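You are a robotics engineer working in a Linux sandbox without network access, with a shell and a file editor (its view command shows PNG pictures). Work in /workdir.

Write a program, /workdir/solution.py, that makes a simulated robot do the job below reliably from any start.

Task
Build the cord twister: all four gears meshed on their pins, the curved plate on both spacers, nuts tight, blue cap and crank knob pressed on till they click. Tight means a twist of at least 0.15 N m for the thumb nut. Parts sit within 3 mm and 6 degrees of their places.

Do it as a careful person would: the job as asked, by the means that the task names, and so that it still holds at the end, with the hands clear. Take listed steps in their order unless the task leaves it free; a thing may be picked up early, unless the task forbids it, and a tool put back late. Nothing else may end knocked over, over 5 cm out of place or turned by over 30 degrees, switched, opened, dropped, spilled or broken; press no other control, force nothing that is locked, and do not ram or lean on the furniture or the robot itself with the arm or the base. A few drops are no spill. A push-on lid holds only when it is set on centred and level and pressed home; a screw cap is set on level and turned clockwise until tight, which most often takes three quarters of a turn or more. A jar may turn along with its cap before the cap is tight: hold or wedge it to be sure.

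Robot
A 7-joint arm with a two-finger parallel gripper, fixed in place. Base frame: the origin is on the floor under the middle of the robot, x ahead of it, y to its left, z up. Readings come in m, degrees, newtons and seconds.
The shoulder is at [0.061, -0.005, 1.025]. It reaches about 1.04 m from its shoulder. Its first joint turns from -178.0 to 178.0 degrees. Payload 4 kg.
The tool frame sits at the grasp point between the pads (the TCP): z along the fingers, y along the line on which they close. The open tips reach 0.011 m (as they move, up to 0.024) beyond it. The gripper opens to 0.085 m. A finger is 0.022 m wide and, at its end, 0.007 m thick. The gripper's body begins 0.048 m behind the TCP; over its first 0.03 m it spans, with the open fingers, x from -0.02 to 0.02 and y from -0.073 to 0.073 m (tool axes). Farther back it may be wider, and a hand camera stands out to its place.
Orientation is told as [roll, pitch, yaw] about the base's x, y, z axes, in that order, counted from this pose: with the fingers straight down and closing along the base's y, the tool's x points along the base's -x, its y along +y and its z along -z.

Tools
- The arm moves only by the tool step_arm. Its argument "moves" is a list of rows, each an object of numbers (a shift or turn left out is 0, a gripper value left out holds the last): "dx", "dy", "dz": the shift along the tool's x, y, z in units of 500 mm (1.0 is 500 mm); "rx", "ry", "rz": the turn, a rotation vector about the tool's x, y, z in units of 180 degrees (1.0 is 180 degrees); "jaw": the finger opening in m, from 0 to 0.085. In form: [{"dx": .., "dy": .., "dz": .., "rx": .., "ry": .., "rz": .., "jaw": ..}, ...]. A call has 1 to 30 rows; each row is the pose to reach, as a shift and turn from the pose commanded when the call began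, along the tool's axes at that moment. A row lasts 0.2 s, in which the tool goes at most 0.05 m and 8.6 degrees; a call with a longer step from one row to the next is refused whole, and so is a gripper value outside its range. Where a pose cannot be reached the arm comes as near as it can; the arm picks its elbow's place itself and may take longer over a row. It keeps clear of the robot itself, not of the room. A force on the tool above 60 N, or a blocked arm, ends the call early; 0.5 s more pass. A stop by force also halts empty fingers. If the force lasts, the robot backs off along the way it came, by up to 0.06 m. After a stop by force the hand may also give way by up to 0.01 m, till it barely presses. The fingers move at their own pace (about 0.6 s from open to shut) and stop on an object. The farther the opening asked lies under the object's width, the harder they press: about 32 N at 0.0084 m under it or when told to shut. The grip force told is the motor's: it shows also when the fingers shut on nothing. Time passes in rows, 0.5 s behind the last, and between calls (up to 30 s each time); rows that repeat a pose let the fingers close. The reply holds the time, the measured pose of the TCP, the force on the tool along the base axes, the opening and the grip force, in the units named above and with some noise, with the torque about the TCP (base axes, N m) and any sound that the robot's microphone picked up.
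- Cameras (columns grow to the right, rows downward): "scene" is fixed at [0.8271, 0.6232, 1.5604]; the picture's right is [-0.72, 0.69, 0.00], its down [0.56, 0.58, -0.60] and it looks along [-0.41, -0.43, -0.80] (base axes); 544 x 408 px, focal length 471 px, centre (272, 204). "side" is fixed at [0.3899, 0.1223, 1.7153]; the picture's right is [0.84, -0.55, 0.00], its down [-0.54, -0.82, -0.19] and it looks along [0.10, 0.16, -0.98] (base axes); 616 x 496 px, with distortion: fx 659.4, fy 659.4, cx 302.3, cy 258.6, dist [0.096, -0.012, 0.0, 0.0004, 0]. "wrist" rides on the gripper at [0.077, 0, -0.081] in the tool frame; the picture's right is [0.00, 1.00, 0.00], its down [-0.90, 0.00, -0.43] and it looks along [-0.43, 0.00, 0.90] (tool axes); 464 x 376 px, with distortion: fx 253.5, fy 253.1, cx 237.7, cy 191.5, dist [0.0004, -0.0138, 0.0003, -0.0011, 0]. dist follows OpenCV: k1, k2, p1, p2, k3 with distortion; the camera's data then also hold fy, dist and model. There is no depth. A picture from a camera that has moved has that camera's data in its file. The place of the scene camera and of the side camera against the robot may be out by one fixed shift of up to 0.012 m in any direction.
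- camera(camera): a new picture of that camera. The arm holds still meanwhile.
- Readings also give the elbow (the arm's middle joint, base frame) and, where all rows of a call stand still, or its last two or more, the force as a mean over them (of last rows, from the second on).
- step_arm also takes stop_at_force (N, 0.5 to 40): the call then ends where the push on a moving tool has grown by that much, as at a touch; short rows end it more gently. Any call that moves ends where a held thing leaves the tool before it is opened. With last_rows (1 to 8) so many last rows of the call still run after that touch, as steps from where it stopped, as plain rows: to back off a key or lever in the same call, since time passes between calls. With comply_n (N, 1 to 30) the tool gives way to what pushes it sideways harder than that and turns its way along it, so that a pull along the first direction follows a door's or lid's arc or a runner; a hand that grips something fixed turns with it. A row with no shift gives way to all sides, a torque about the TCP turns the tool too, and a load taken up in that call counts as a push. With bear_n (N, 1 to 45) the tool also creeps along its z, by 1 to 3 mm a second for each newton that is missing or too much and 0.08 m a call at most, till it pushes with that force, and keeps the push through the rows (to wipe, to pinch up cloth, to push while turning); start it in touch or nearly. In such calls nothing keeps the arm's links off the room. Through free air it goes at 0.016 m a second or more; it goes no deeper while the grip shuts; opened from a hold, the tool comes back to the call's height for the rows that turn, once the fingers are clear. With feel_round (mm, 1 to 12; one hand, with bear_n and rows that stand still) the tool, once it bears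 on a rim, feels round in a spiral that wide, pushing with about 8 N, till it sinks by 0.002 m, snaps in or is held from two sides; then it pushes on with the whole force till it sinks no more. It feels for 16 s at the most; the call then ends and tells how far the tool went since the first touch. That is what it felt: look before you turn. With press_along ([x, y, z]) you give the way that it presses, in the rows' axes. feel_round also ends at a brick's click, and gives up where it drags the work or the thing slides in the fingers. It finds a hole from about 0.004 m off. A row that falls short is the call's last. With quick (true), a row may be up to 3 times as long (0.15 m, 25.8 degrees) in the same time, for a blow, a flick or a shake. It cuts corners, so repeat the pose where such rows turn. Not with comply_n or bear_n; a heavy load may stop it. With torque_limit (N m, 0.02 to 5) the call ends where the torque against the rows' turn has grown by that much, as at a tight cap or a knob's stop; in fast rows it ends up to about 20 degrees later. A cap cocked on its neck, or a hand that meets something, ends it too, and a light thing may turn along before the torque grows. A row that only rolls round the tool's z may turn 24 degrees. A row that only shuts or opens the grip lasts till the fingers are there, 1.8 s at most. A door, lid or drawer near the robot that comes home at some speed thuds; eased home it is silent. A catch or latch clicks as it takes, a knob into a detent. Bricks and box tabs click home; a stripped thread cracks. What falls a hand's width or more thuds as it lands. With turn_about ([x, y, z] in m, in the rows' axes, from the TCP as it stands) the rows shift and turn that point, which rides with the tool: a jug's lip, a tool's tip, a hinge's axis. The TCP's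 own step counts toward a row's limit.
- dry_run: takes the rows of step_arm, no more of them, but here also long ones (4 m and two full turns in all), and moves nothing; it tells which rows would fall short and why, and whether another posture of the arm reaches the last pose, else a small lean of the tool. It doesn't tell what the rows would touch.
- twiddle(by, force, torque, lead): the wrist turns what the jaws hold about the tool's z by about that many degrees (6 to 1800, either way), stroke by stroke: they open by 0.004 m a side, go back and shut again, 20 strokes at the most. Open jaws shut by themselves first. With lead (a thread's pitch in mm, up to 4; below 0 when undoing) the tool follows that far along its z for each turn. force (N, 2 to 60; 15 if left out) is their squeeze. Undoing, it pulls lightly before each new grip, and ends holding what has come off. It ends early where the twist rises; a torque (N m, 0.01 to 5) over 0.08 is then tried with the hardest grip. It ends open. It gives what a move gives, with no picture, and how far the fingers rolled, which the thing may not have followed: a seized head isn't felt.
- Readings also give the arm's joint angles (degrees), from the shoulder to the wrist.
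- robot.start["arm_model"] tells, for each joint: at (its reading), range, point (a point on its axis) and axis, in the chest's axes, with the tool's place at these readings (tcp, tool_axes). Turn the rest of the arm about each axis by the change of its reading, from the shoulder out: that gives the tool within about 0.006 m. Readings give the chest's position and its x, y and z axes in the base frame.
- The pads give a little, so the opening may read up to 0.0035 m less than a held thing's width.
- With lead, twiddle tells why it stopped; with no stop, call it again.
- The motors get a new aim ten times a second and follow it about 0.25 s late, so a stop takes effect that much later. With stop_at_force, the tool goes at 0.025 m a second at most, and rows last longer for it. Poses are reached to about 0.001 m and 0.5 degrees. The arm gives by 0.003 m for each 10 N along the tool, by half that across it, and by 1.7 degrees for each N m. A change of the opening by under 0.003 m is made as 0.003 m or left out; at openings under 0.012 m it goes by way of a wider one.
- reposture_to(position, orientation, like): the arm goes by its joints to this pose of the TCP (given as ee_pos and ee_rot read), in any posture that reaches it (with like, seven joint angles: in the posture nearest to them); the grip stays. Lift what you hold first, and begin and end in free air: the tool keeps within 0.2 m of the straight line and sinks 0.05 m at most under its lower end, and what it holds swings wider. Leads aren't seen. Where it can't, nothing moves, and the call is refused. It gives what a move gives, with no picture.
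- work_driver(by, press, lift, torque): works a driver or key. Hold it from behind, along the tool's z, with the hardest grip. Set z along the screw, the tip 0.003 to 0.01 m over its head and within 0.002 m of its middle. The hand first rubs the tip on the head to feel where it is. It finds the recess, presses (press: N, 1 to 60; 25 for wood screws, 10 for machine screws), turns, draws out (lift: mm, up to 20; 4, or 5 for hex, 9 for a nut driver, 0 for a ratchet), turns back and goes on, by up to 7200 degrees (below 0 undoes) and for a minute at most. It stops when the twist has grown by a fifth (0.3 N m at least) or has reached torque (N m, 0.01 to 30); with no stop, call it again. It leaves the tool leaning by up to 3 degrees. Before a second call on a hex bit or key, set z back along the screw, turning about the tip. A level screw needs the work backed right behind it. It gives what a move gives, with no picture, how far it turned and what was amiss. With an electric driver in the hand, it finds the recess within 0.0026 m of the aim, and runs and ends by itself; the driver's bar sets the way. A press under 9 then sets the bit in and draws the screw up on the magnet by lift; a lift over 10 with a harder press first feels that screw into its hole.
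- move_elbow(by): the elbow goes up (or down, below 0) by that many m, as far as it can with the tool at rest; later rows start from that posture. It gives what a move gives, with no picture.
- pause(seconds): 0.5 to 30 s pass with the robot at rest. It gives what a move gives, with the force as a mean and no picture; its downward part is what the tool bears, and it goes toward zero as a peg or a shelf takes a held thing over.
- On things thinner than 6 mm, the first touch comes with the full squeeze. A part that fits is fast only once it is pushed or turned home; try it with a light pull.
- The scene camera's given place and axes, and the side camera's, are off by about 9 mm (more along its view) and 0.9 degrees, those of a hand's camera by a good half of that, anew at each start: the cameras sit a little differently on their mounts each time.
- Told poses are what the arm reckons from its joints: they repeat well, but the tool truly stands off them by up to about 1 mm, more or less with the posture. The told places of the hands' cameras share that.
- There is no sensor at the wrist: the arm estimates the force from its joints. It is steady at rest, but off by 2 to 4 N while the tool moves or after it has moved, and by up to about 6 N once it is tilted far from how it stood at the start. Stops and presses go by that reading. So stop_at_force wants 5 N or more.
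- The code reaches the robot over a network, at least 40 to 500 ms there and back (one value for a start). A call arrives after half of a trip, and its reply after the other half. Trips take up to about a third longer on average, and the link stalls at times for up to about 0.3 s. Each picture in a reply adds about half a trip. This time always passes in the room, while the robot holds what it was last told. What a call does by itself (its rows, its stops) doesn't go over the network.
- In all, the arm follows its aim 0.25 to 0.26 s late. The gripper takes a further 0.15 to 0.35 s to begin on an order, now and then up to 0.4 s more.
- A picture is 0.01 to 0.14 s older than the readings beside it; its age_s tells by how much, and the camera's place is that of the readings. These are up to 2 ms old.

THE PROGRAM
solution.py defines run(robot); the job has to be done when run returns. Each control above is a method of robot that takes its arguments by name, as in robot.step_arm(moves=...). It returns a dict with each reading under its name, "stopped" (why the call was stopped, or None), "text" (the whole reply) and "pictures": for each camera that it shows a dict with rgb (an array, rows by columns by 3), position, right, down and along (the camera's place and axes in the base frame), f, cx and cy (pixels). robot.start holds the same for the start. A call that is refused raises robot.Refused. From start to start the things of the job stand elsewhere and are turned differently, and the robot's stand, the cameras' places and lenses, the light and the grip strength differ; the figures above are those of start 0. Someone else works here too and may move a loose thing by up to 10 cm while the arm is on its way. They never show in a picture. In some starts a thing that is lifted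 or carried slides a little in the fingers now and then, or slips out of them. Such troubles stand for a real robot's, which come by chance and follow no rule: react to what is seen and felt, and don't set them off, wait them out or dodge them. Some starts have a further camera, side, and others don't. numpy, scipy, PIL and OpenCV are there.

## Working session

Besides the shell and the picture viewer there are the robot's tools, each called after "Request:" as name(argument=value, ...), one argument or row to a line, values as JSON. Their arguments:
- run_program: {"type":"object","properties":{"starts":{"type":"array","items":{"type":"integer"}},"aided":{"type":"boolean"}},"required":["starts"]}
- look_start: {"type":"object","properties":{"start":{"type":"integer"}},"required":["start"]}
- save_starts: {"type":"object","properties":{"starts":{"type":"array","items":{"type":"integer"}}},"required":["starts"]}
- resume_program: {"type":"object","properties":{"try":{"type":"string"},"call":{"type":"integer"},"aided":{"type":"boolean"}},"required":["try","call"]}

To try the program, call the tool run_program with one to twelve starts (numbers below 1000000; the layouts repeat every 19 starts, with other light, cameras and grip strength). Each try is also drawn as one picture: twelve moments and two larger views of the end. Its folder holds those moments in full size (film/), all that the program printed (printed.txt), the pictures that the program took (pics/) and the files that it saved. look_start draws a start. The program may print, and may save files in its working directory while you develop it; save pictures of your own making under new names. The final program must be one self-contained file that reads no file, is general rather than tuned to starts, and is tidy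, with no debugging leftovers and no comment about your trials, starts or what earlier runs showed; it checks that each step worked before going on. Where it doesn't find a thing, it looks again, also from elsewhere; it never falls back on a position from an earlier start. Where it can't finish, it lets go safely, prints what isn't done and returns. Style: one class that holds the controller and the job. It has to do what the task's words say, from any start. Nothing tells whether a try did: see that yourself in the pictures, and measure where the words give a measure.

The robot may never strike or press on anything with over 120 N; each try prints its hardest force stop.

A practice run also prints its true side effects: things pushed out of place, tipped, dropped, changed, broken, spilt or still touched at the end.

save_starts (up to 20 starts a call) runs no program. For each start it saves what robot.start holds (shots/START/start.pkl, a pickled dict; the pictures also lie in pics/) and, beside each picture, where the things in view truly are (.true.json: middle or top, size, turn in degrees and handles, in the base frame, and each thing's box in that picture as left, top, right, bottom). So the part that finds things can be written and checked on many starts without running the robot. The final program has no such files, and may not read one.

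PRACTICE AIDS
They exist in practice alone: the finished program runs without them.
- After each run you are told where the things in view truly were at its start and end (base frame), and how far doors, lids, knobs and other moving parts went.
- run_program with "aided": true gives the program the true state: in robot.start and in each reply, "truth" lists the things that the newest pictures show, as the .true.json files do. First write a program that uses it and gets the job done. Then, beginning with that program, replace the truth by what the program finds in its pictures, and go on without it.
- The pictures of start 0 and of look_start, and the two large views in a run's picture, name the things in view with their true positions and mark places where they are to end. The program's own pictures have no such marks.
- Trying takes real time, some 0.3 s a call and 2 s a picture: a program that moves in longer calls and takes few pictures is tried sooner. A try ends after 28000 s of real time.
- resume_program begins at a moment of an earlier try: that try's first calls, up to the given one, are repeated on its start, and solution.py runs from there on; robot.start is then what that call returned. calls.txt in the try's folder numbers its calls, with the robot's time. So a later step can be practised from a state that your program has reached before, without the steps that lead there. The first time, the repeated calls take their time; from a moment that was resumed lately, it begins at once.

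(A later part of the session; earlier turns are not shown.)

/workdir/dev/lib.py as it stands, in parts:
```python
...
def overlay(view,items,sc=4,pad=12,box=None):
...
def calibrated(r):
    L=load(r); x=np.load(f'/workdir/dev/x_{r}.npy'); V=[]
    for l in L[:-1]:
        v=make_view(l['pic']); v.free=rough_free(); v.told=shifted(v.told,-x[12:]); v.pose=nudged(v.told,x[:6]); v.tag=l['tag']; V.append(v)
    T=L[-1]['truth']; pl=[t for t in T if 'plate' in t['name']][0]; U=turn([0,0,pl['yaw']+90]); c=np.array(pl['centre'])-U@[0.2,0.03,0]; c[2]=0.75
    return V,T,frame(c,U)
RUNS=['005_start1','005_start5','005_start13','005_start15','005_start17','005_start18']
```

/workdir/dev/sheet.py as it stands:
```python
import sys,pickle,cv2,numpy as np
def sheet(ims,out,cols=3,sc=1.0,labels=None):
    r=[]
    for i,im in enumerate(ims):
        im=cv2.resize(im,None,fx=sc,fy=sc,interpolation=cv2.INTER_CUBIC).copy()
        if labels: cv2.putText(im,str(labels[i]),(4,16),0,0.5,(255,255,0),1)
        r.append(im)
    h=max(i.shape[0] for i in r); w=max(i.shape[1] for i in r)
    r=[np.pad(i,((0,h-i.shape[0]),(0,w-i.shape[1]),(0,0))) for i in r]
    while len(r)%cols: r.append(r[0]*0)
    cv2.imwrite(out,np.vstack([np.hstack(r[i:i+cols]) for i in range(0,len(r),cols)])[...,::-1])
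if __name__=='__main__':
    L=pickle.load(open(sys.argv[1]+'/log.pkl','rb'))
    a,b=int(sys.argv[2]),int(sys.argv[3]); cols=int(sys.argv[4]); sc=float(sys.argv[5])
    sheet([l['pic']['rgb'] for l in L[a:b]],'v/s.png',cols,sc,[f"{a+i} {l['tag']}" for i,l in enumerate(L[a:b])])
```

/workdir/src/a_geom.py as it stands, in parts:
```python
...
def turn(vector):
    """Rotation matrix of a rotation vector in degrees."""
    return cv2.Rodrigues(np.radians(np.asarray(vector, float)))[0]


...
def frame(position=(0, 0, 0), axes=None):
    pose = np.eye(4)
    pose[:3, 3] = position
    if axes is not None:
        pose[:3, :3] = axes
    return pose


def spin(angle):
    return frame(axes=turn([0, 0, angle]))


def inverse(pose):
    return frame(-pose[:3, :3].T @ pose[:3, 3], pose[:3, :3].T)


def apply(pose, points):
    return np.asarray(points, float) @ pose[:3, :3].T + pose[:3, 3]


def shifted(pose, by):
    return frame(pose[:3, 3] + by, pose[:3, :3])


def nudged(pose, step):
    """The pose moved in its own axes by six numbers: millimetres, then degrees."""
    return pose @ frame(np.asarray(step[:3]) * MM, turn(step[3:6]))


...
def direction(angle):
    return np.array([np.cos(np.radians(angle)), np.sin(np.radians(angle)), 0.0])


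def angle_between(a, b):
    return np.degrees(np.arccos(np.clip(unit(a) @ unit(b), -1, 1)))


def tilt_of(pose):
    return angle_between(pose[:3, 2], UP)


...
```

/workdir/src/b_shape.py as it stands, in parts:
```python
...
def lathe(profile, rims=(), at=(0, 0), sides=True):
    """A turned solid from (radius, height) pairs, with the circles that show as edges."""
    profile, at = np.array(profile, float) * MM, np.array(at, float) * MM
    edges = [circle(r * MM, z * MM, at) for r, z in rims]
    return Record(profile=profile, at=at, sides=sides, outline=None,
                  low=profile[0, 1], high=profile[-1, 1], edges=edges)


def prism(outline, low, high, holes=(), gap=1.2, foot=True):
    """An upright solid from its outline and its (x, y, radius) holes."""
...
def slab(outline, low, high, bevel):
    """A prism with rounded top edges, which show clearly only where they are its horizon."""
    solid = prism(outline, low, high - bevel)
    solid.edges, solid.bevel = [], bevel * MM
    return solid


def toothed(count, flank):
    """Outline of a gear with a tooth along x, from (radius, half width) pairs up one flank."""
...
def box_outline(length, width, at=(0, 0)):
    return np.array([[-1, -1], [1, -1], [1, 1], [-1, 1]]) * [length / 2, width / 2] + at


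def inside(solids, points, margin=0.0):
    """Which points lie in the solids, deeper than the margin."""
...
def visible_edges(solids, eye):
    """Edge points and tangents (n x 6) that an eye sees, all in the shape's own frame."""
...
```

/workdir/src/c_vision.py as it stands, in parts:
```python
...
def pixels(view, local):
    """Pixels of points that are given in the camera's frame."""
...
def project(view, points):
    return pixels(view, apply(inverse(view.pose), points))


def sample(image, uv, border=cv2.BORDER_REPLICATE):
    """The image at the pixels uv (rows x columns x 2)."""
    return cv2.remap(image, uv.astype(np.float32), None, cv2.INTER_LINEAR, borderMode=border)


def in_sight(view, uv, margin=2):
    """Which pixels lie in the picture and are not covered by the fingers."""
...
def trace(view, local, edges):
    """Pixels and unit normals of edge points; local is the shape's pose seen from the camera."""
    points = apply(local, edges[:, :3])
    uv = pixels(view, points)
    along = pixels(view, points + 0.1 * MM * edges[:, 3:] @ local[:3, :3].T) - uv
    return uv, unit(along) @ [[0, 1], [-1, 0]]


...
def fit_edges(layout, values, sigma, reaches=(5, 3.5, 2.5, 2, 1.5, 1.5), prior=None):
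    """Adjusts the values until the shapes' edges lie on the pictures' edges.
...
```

View /workdir/v/s.png

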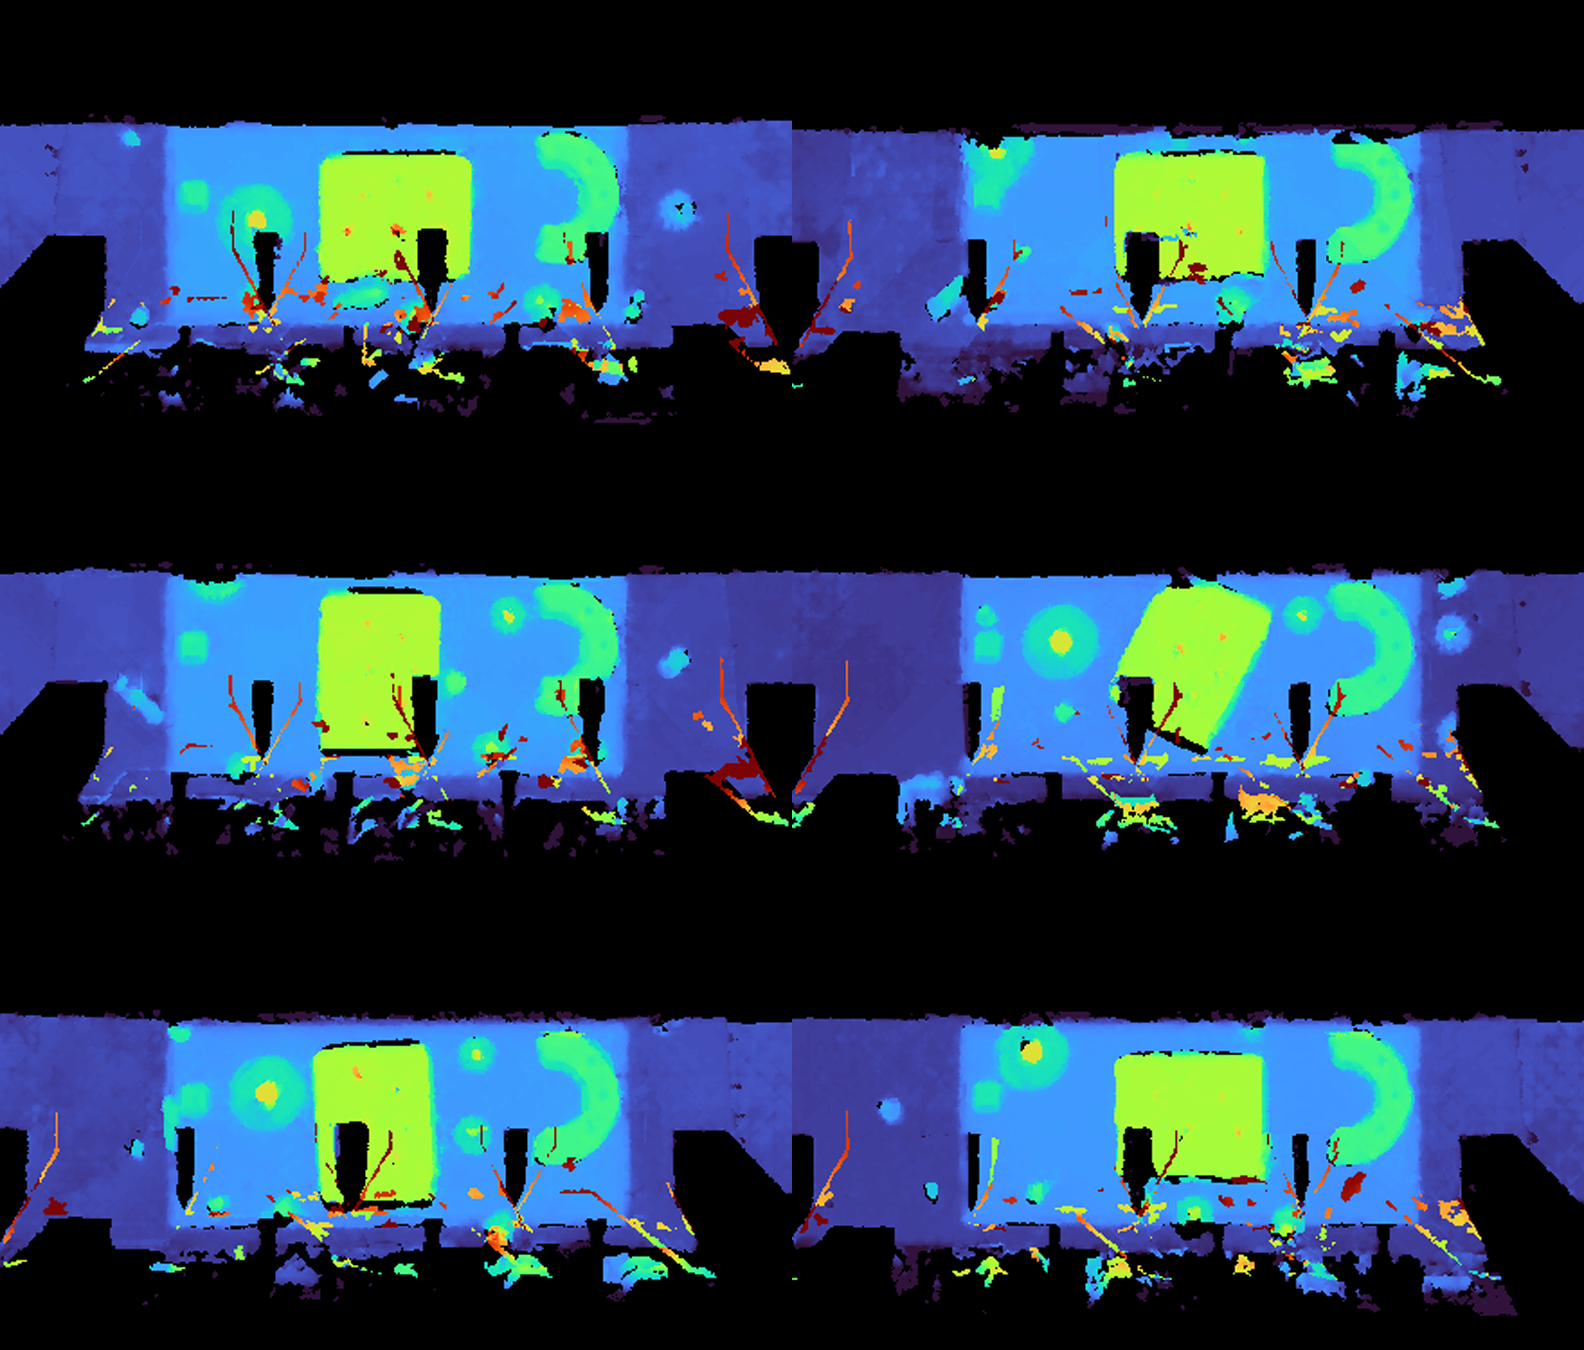

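```bash
cd /workdir; export OMP_NUM_THREADS=1; cat > src/d_kit.py <<'E'

# ---------------------------------------------------------------- the kit

BOARD_SIZE = np.array([500, 210]) * MM
BOARD_HEIGHT = 9.2 * MM
BASE_HEIGHT = 22 * MM
AXLE = np.array([0, -12.0])
GEAR_PINS = [AXLE + 51.8 * direction(a)[:2] for a in (45, 90, 135)]
STUDS = [AXLE + 54.0 * direction(a)[:2] for a in (-3, 183)]
CRANK_HOLE = np.array([24.5, 0, 10])

BASE_SLAB = [slab(box_outline(158.8, 122.9), -22, 0, 1.1)]
AXLE_SOLIDS = [lathe([(9, 0), (9, 0.4)], [(9, 0.4)], AXLE),
               lathe([(4, 0.4), (4, 28), (3, 29), (3, 36), (2, 37)],
                     [(4, 28), (3, 36), (2, 37)], AXLE)]
PIN_SOLIDS = [[lathe([(6, 0), (6, 0.4)], [(6, 0.4)], at),
               lathe([(2.95, 0.4), (2.95, 14.8), (2, 15.8)], [(2.95, 14.8), (2, 15.8)], at)]
              for at in GEAR_PINS]
STUD_SOLIDS = [[lathe([(2.9, 0), (2.9, 29), (2, 30)], [(2.9, 0), (2.9, 20), (2.9, 29), (2, 30)], at)]
               for at in STUDS]
BASE_SOLIDS = BASE_SLAB + AXLE_SOLIDS + sum(PIN_SOLIDS + STUD_SOLIDS, [])


def kind(name, count, solids, colour, grip, width, teeth=0, rough=None, hull=()):
    """A kind of part, standing on z = 0.  grip is the span of heights that the pads may hold,
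    colour is a mean and a spread of tints, rough a plainer shape for the first search and
    hull what else takes up room."""
    bulk = solids + list(hull)
    top = max(solid.high for solid in bulk)
    span = np.arange(-70, 70.1, 1.0) * MM
    grid = np.stack(np.meshgrid(span, span, np.arange(0.2 * MM, top, 1.15 * MM)), -1).reshape(-1, 3)
    cloud = grid[inside(bulk, grid)]
    body = cloud[inside(solids, cloud, MM)]
    return Record(name=name, count=count, solids=solids, rough=rough or solids, bulk=bulk,
                  colour=np.array(colour, np.float32), grip=np.array(grip) * MM, width=width * MM,
                  teeth=teeth, top=top, cloud=cloud, middle=np.array([0, 0, 1]) * body.mean(0),
                  core=body[np.random.default_rng(0).choice(len(body), 60)],
                  radius=np.hypot(*cloud[:, :2].T).max())


def plate_outline():
    arc = np.array([direction(a)[:2] for a in np.linspace(-14.6, 194.6, 22)])
    return np.r_[67.9 * arc, 37.7 * arc[::-1]]


def knurl_outline():
    return np.array([(11.9 if i % 2 else 13.6) * direction(11.25 * i)[:2] for i in range(32)])


RED_GEAR = kind(
    "big red gear", 1,
    [prism(toothed(24, [(32.5, 3.0), (35.8, 2.2), (38.75, 0.9)]), 0, 10,
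           [(*CRANK_HOLE[:2], 3.2)], gap=2.5),
     lathe([(11, 10), (11, 28)], [(11, 10), (11, 28), (4.2, 28)])],
    [(0.9, 0.05, -0.1), (0.35, 0.15, 0.8)], (12, 28), 22, teeth=24)
HOOK_GEAR = kind(
    "white hook gear", 3,
    [prism(toothed(10, [(11.5, 2.0), (15, 2.1), (17.8, 0.9)]), 0, 9.3, gap=2),
     lathe([(6.95, 9.3), (6.95, 24.3), (4, 29)], [(6.95, 24.3), (4, 29)])],
    [(0, 0, 0.4), (0.12, 0.15, 0.35)], (11, 24), 14, teeth=10,
    hull=[lathe([(1.5, 29), (1.5, 33), (6, 38), (6, 43), (3, 46)])])
SPACER = kind(
    "black spacer", 2,
    [lathe([(8.5, 0), (8.5, 14)], [(8.5, 0), (3.35, 0), (8.5, 14), (3.35, 14)])],
    [(0, 0, -0.9), (0.13, 0.15, 0.5)], (0, 14), 17)
PLATE = kind(
    "curved plate", 1,
    [prism(plate_outline(), 0, 6, [(*(at - AXLE), 7.7) for at in GEAR_PINS]
           + [(*(at - AXLE), 3.55) for at in STUDS], gap=2.5)],
    [(0.15, 0.2, 0.35), (0.12, 0.14, 0.35)], (0, 6), 30.2)
NUT_COLLAR = lathe([(7.5, 0), (7.5, 5)], [(7.5, 0), (3.35, 0)])
NUT = kind(
    "thumb nut", 2, [prism(knurl_outline(), 5, 14, [(0, 0, 3.35)], gap=2), NUT_COLLAR],
    [(0.2, 0.95, -0.4), (0.15, 0.35, 0.8)], (5, 14), 26.6, teeth=16,
    rough=[lathe([(12.9, 5), (12.9, 14)], [(12.9, 5), (12.9, 14), (3.35, 14)]), NUT_COLLAR])
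CAP = kind(
    "blue hub cap", 1,
    [lathe([(9.5, 0), (9.5, 12.1), (6.5, 13.7), (3.3, 14.7), (0, 15)],
           [(9.5, 0), (3.2, 0), (9.5, 12.1)])],
    [(-0.55, -0.35, 0), (0.25, 0.2, 0.8)], (0, 12), 19)
KNOB = kind(
    "crank knob", 1,
    [lathe([(2, 0), (2.9, 1), (2.9, 9)], [(2, 0)]),
     lathe([(5.1, 9), (4.2, 23.7), (8.4, 37.6), (8.55, 49.5), (8.1, 56), (4.2, 60.2)],
           [(5.1, 9), (4.2, 60.2)])],
    [(0.45, 0.4, 0), (0.15, 0.17, 0.7)], (37, 56), 17)
KINDS = [RED_GEAR, HOOK_GEAR, SPACER, PLATE, NUT, CAP, KNOB]

E
cat > src/e_search.py <<'E'

# ---------------------------------------------------------------- finding a part's pose

def tints(rgb, white):
    """Redness, yellowness and lightness of colours, as logarithms against the grey felt."""
    r, g, b = np.moveaxis(np.log((rgb + 8) / (white + 8)), -1, 0)
    return np.stack([r - g, g - b, (r + g + b) / 3], -1).astype(np.float32)


def likeness(tint, colour):
    return 1 / (1 + 0.25 * (((tint - colour[0]) / colour[1]) ** 2).sum(-1) ** 1.5)


def clue_maps(view, part_kind, middle, reach):
    """Round a pixel: how strong the edges are in eight directions, then the colour's likeness."""
    size = 2 * reach + 1
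    patch = cv2.getRectSubPix(view.rgb, (size, size), tuple(map(float, middle)))
    patch = cv2.GaussianBlur(patch, (0, 0), 0.7)
    level = cv2.GaussianBlur(patch.mean(2), (0, 0), 3) + 40
    gx, gy = (cv2.Sobel(patch, -1, *d) / (4 * level[..., None]) for d in ((1, 0), (0, 1)))
    xx, xy, yy = (gx * gx).sum(2), (gx * gy).sum(2), (gy * gy).sum(2)
    maps = []
    for a in np.arange(8) * np.pi / 8:
        c, s = np.cos(a), np.sin(a)
        across = c * c * xx + 2 * c * s * xy + s * s * yy
        maps.append(across / (across + 4 * (xx + yy - across) + 0.15 ** 2))
    maps.append(likeness(tints(patch, view.white), part_kind.colour))
    spots = np.stack(np.meshgrid(*[np.arange(size) - reach] * 2), -1) + middle
    return np.where(in_sight(view, spots), np.array(maps), 0.15).astype(np.float32)


def attitudes(part_kind, tilts):
    """Rotations that sample the ways in which a part may rest at the given tilts."""
    step = 10 if part_kind is KNOB else 20
    phases = np.arange(3) * 120 / part_kind.teeth if part_kind in (RED_GEAR, HOOK_GEAR) else [0]
    found = []
    for tilt in tilts:
        count = max(1, int(round(360 * np.sin(np.radians(tilt)) / step)))
        count = max(count, 6) if 0 < tilt < 180 else count
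        found += [turn(tilt * direction(a)) @ turn([0, 0, phase])
                  for a in np.arange(count) * 360 / count for phase in phases]
    return found


def search_poses(views, part_kind, middle, spread, rotations, keep=4):
    """The poses, with the part's middle near the given one, that best explain the pictures."""
    steps = [np.linspace(-s, s, 2 * int(round(s / (1.2 * MM))) + 1) for s in spread]
    places = middle + np.stack(np.meshgrid(*steps), -1).reshape(-1, 3)
    size = np.linalg.norm(part_kind.cloud - part_kind.middle, axis=1).max()
    looks = []
    for view in views:
        centre = np.round(project(view, middle))
        shifts = np.round(project(view, places) - centre).astype(int)
        slack = np.abs(shifts).max()
        extent = int(1.5 * size * view.focal[0] / apply(inverse(view.pose), middle)[2]) + 3
        maps = clue_maps(view, part_kind, centre, extent + slack)
        windows = np.lib.stride_tricks.sliding_window_view(maps, (2 * slack + 1,) * 2, (1, 2))
        looks.append((view, centre, shifts + slack, extent, windows))
    results = []
    for rotation in rotations:
        pose = frame(middle - rotation @ part_kind.middle, rotation)
        total = 0
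        for view, centre, shifts, extent, windows in looks:
            local = inverse(view.pose) @ pose
            uv, normal = trace(view, local, visible_edges(part_kind.rough, inverse(local)[:3, 3]))
            bins = np.round(np.arctan2(normal[:, 1], normal[:, 0]) * 8 / np.pi).astype(int) % 8
            core = pixels(view, apply(local, part_kind.core))
            for layer, spots, weight in ((bins, uv, 1.0), (8, core, 0.5)):
                x, y = np.clip(np.round(spots - centre).astype(int) + extent, 0, 2 * extent).T
                total = total + weight * windows[layer, y, x].mean(0)[shifts[:, 1], shifts[:, 0]]
        best = total.argmax()
        results.append((total[best], shifted(pose, places[best] - middle)))
    chosen = []
    for _, pose in sorted(results, key=lambda result: -result[0]):
        if len(chosen) < keep and all(angle_between(pose[:3, 2], other[:3, 2]) > 22
                                      for other in chosen):
            chosen.append(pose)
    return chosen


def refine_pose(views, part_kind, pose, sigma=(3, 3, 3, 8, 8, 10), reaches=(3.5, 2.5, 2, 1.5, 1.5),
                solids=None):
    """Fits a part's pose to the edges.  Returns it with a score between 0 and about 1."""
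    pivot = frame(part_kind.middle)
    solids = solids or part_kind.solids

    def pose_at(values):
        return nudged(pose @ pivot, values) @ inverse(pivot)

    def layout(values):
        return [(view, solids, inverse(view.pose) @ pose_at(values)) for view in views]

    values, shares = fit_edges(layout, np.zeros(6), sigma, reaches)
    if np.isnan(shares).all():
        return pose, 0.0
    colour = []
    for view, _, local in layout(values):
        uv = pixels(view, apply(local, part_kind.core))
        uv = uv[in_sight(view, uv)]
        if len(uv):
            tint = tints(sample(view.rgb, uv[None]), view.white)
            colour.append(likeness(tint, part_kind.colour).mean())
    return pose_at(values), np.nanmean(shares) + 0.3 * (np.mean(colour or [0]) - 0.5)


def best_pose(views, part_kind, middle, spread, tilts):
    """Searches and then refines; returns the best pose and its score."""
    fits = []
    for pose in search_poses(views, part_kind, middle, spread, attitudes(part_kind, tilts)):
        if part_kind is NUT:
            pose, _ = refine_pose(views, NUT, pose, reaches=(3.5, 2.5, 2), solids=NUT.rough)
            fits += [refine_pose(views, NUT, pose @ spin(a), reaches=(2, 1.5, 1.5))
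                     for a in (0, 7.5, 15)]
        else:
            fits.append(refine_pose(views, part_kind, pose))
    return max(fits, key=lambda fit: fit[1])

E
sed -i 's/for part_kind in (RED_GEAR, HOOK_GEAR)/XX/' src/e_search.py
python3 - <<'E'
s=open('/workdir/src/e_search.py').read()
s=s.replace("if part_kind in (RED_GEAR, HOOK_GEAR) else [0]","if part_kind.teeth in (10, 24) else [0]")
open('/workdir/src/e_search.py','w').write(s)
E
cat >> dev/lib.py <<'E'
def kind_of(name):
    for k in KINDS:
        if k.name==name or (k is PLATE and 'plate' in name): return k
def felt_white(v,F):
    g=np.stack(np.meshgrid(np.arange(-.23,.23,.005),np.arange(-.09,.09,.005),[.009]),-1).reshape(-1,3)
    uv=project(v,apply(F,g)); uv=uv[in_sight(v,uv)]
    if len(uv)<50: return None
    c=sample(v.rgb,uv[None])[0]; lg=np.log(c+8); k=np.abs(lg[:,0]-lg[:,2])<0.3
    return np.median(c[k],0) if k.sum()>30 else None
E
cat > dev/t9.py <<'E'
from lib import *
ims=[];lab=[];rng=np.random.default_rng(1)
for r in RUNS:
    V,T,F=calibrated(r); W=np.median([w for w in [felt_white(v,F) for v in V[:8]] if w is not None],0)
    for v in V: w=felt_white(v,F); v.white=(W if w is None else W*w.mean()/W.mean()).astype(np.float32)
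    todo=sorted([t for t in T if t.get('tilt',0)>5],key=lambda t:np.dot(t['centre'],F[:3,0]))
    for j,t in enumerate(todo):
        k=kind_of(t['name']); vs=V[14+2*j:16+2*j]; t0=time.time()
        c=np.array(t['centre'])+rng.normal(0,.002,3)
        if k is HOOK_GEAR: c[2]-=.012
        P,s=best_pose(vs,k,c,(.012,.012,.006) if k in(KNOB,HOOK_GEAR) else (.007,.007,.006),(0,14,27,45,60,75,90,105,130,155,180))
        m=apply(P,[0,0,k.top/2]); tt=np.concatenate([tints(sample(v.rgb,project(v,apply(P,k.core))[None]),v.white)[0] for v in vs])
        print(r[4:],k.name[:9],'true tilt',t['tilt'],'fit %.1f'%tilt_of(P),'score %.2f'%s,(m-t['centre'])*1000,'%.1fs'%(time.time()-t0),np.median(tt,0),tt.std(0))
        for v in vs: ims.append(overlay(v,[(k.solids,inverse(v.pose)@P)],sc=200,pad=6))
sheet(ims,'v/s.png',8)
E
python3 dev/t9.py
```

```text
start1 crank kno true tilt 90 fit 85.5 score 0.63 [ 0.01 -0.27 -0.21] 0.6s [ 0.44  0.42 -0.14] [0.15 0.08 0.4 ]
start1 thumb nut true tilt 49 fit 49.0 score 0.64 [-0.26  0.31 -0.09] 0.3s [ 0.26  1.17 -0.89] [0.13 0.35 0.49]
start1 thumb nut true tilt 90 fit 91.0 score 0.63 [-0.19  0.8   1.16] 0.3s [ 0.27  0.97 -0.84] [0.04 0.22 0.35]
start5 crank kno true tilt 98 fit 98.2 score 0.70 [-0.71  0.17  0.74] 0.6s [ 0.43  0.4  -0.1 ] [0.12 0.09 0.26]
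start5 blue hub  true tilt 90 fit 85.0 score 0.83 [-0.16 -0.01  0.29] 0.2s [-0.4  -0.3   0.01] [0.08 0.1  0.27]
start5 white hoo true tilt 26 fit 26.2 score 0.76 [ 0.35 -0.    0.6 ] 0.9s [0.03 0.09 0.07] [0.03 0.05 0.33]
start5 thumb nut true tilt 52 fit 52.2 score 0.74 [0.17 0.07 0.23] 0.3s [ 0.3   1.04 -0.92] [0.1  0.27 0.44]
start13 crank kno true tilt 90 fit 89.4 score 0.61 [-0.47  0.35  0.55] 0.6s [ 0.32  0.38 -0.13] [0.25 0.17 0.51]
start13 big red g true tilt 10 fit 74.1 score 0.12 [-17.48 -16.35   6.11] 1.0s [ 0.17  0.19 -0.07] [0.23 0.23 0.65]
start13 black spa true tilt 90 fit 91.1 score 0.67 [ 0.09 -0.26 -0.29] 0.2s [ 0.02  0.01 -0.68] [0.06 0.05 0.54]
start13 thumb nut true tilt 13 fit 13.5 score 0.71 [-0.62  0.55  0.44] 0.3s [ 0.26  0.97 -0.74] [0.05 0.13 0.42]
start15 crank kno true tilt 90 fit 80.2 score 0.50 [ 0.98 -1.26  2.08] 0.6s [ 0.38  0.41 -0.07] [0.15 0.1  0.35]
start15 black spa true tilt 90 fit 90.6 score 0.78 [ 0.86 -1.08 -1.28] 0.2s [ 0.03  0.01 -0.68] [0.07 0.05 0.46]
start15 thumb nut true tilt 13 fit 9.7 score 0.78 [-0.16 -1.21 -0.32] 0.3s [ 0.28  0.98 -0.73] [0.07 0.14 0.43]
start17 crank kno true tilt 90 fit 88.4 score 0.69 [ 0.2  -0.15  0.48] 0.6s [ 0.44  0.39 -0.27] [0.09 0.07 0.38]
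start17 white hoo true tilt 22 fit 165.7 score 0.60 [ 10.04   2.14 -32.37] 0.8s [-0.03  0.03  0.33] [0.04 0.05 0.36]
start18 crank kno true tilt 90 fit 90.4 score 0.83 [-0.01  0.12 -0.56] 0.6s [ 0.49  0.42 -0.34] [0.09 0.07 0.32]
start18 thumb nut true tilt 90 fit 89.5 score 0.75 [-0.76  0.4  -0.13] 0.3s [ 0.3   1.   -0.65] [0.08 0.22 0.48]
start18 white hoo true tilt 22 fit 22.2 score 0.81 [-0.53  0.67  0.07] 0.9s [0.05 0.1  0.27] [0.04 0.05 0.28]
start18 white hoo true tilt 28 fit 27.5 score 0.77 [-0.31  0.66  0.45] 0.8s [0.03 0.08 0.36] [0.04 0.04 0.32]
```

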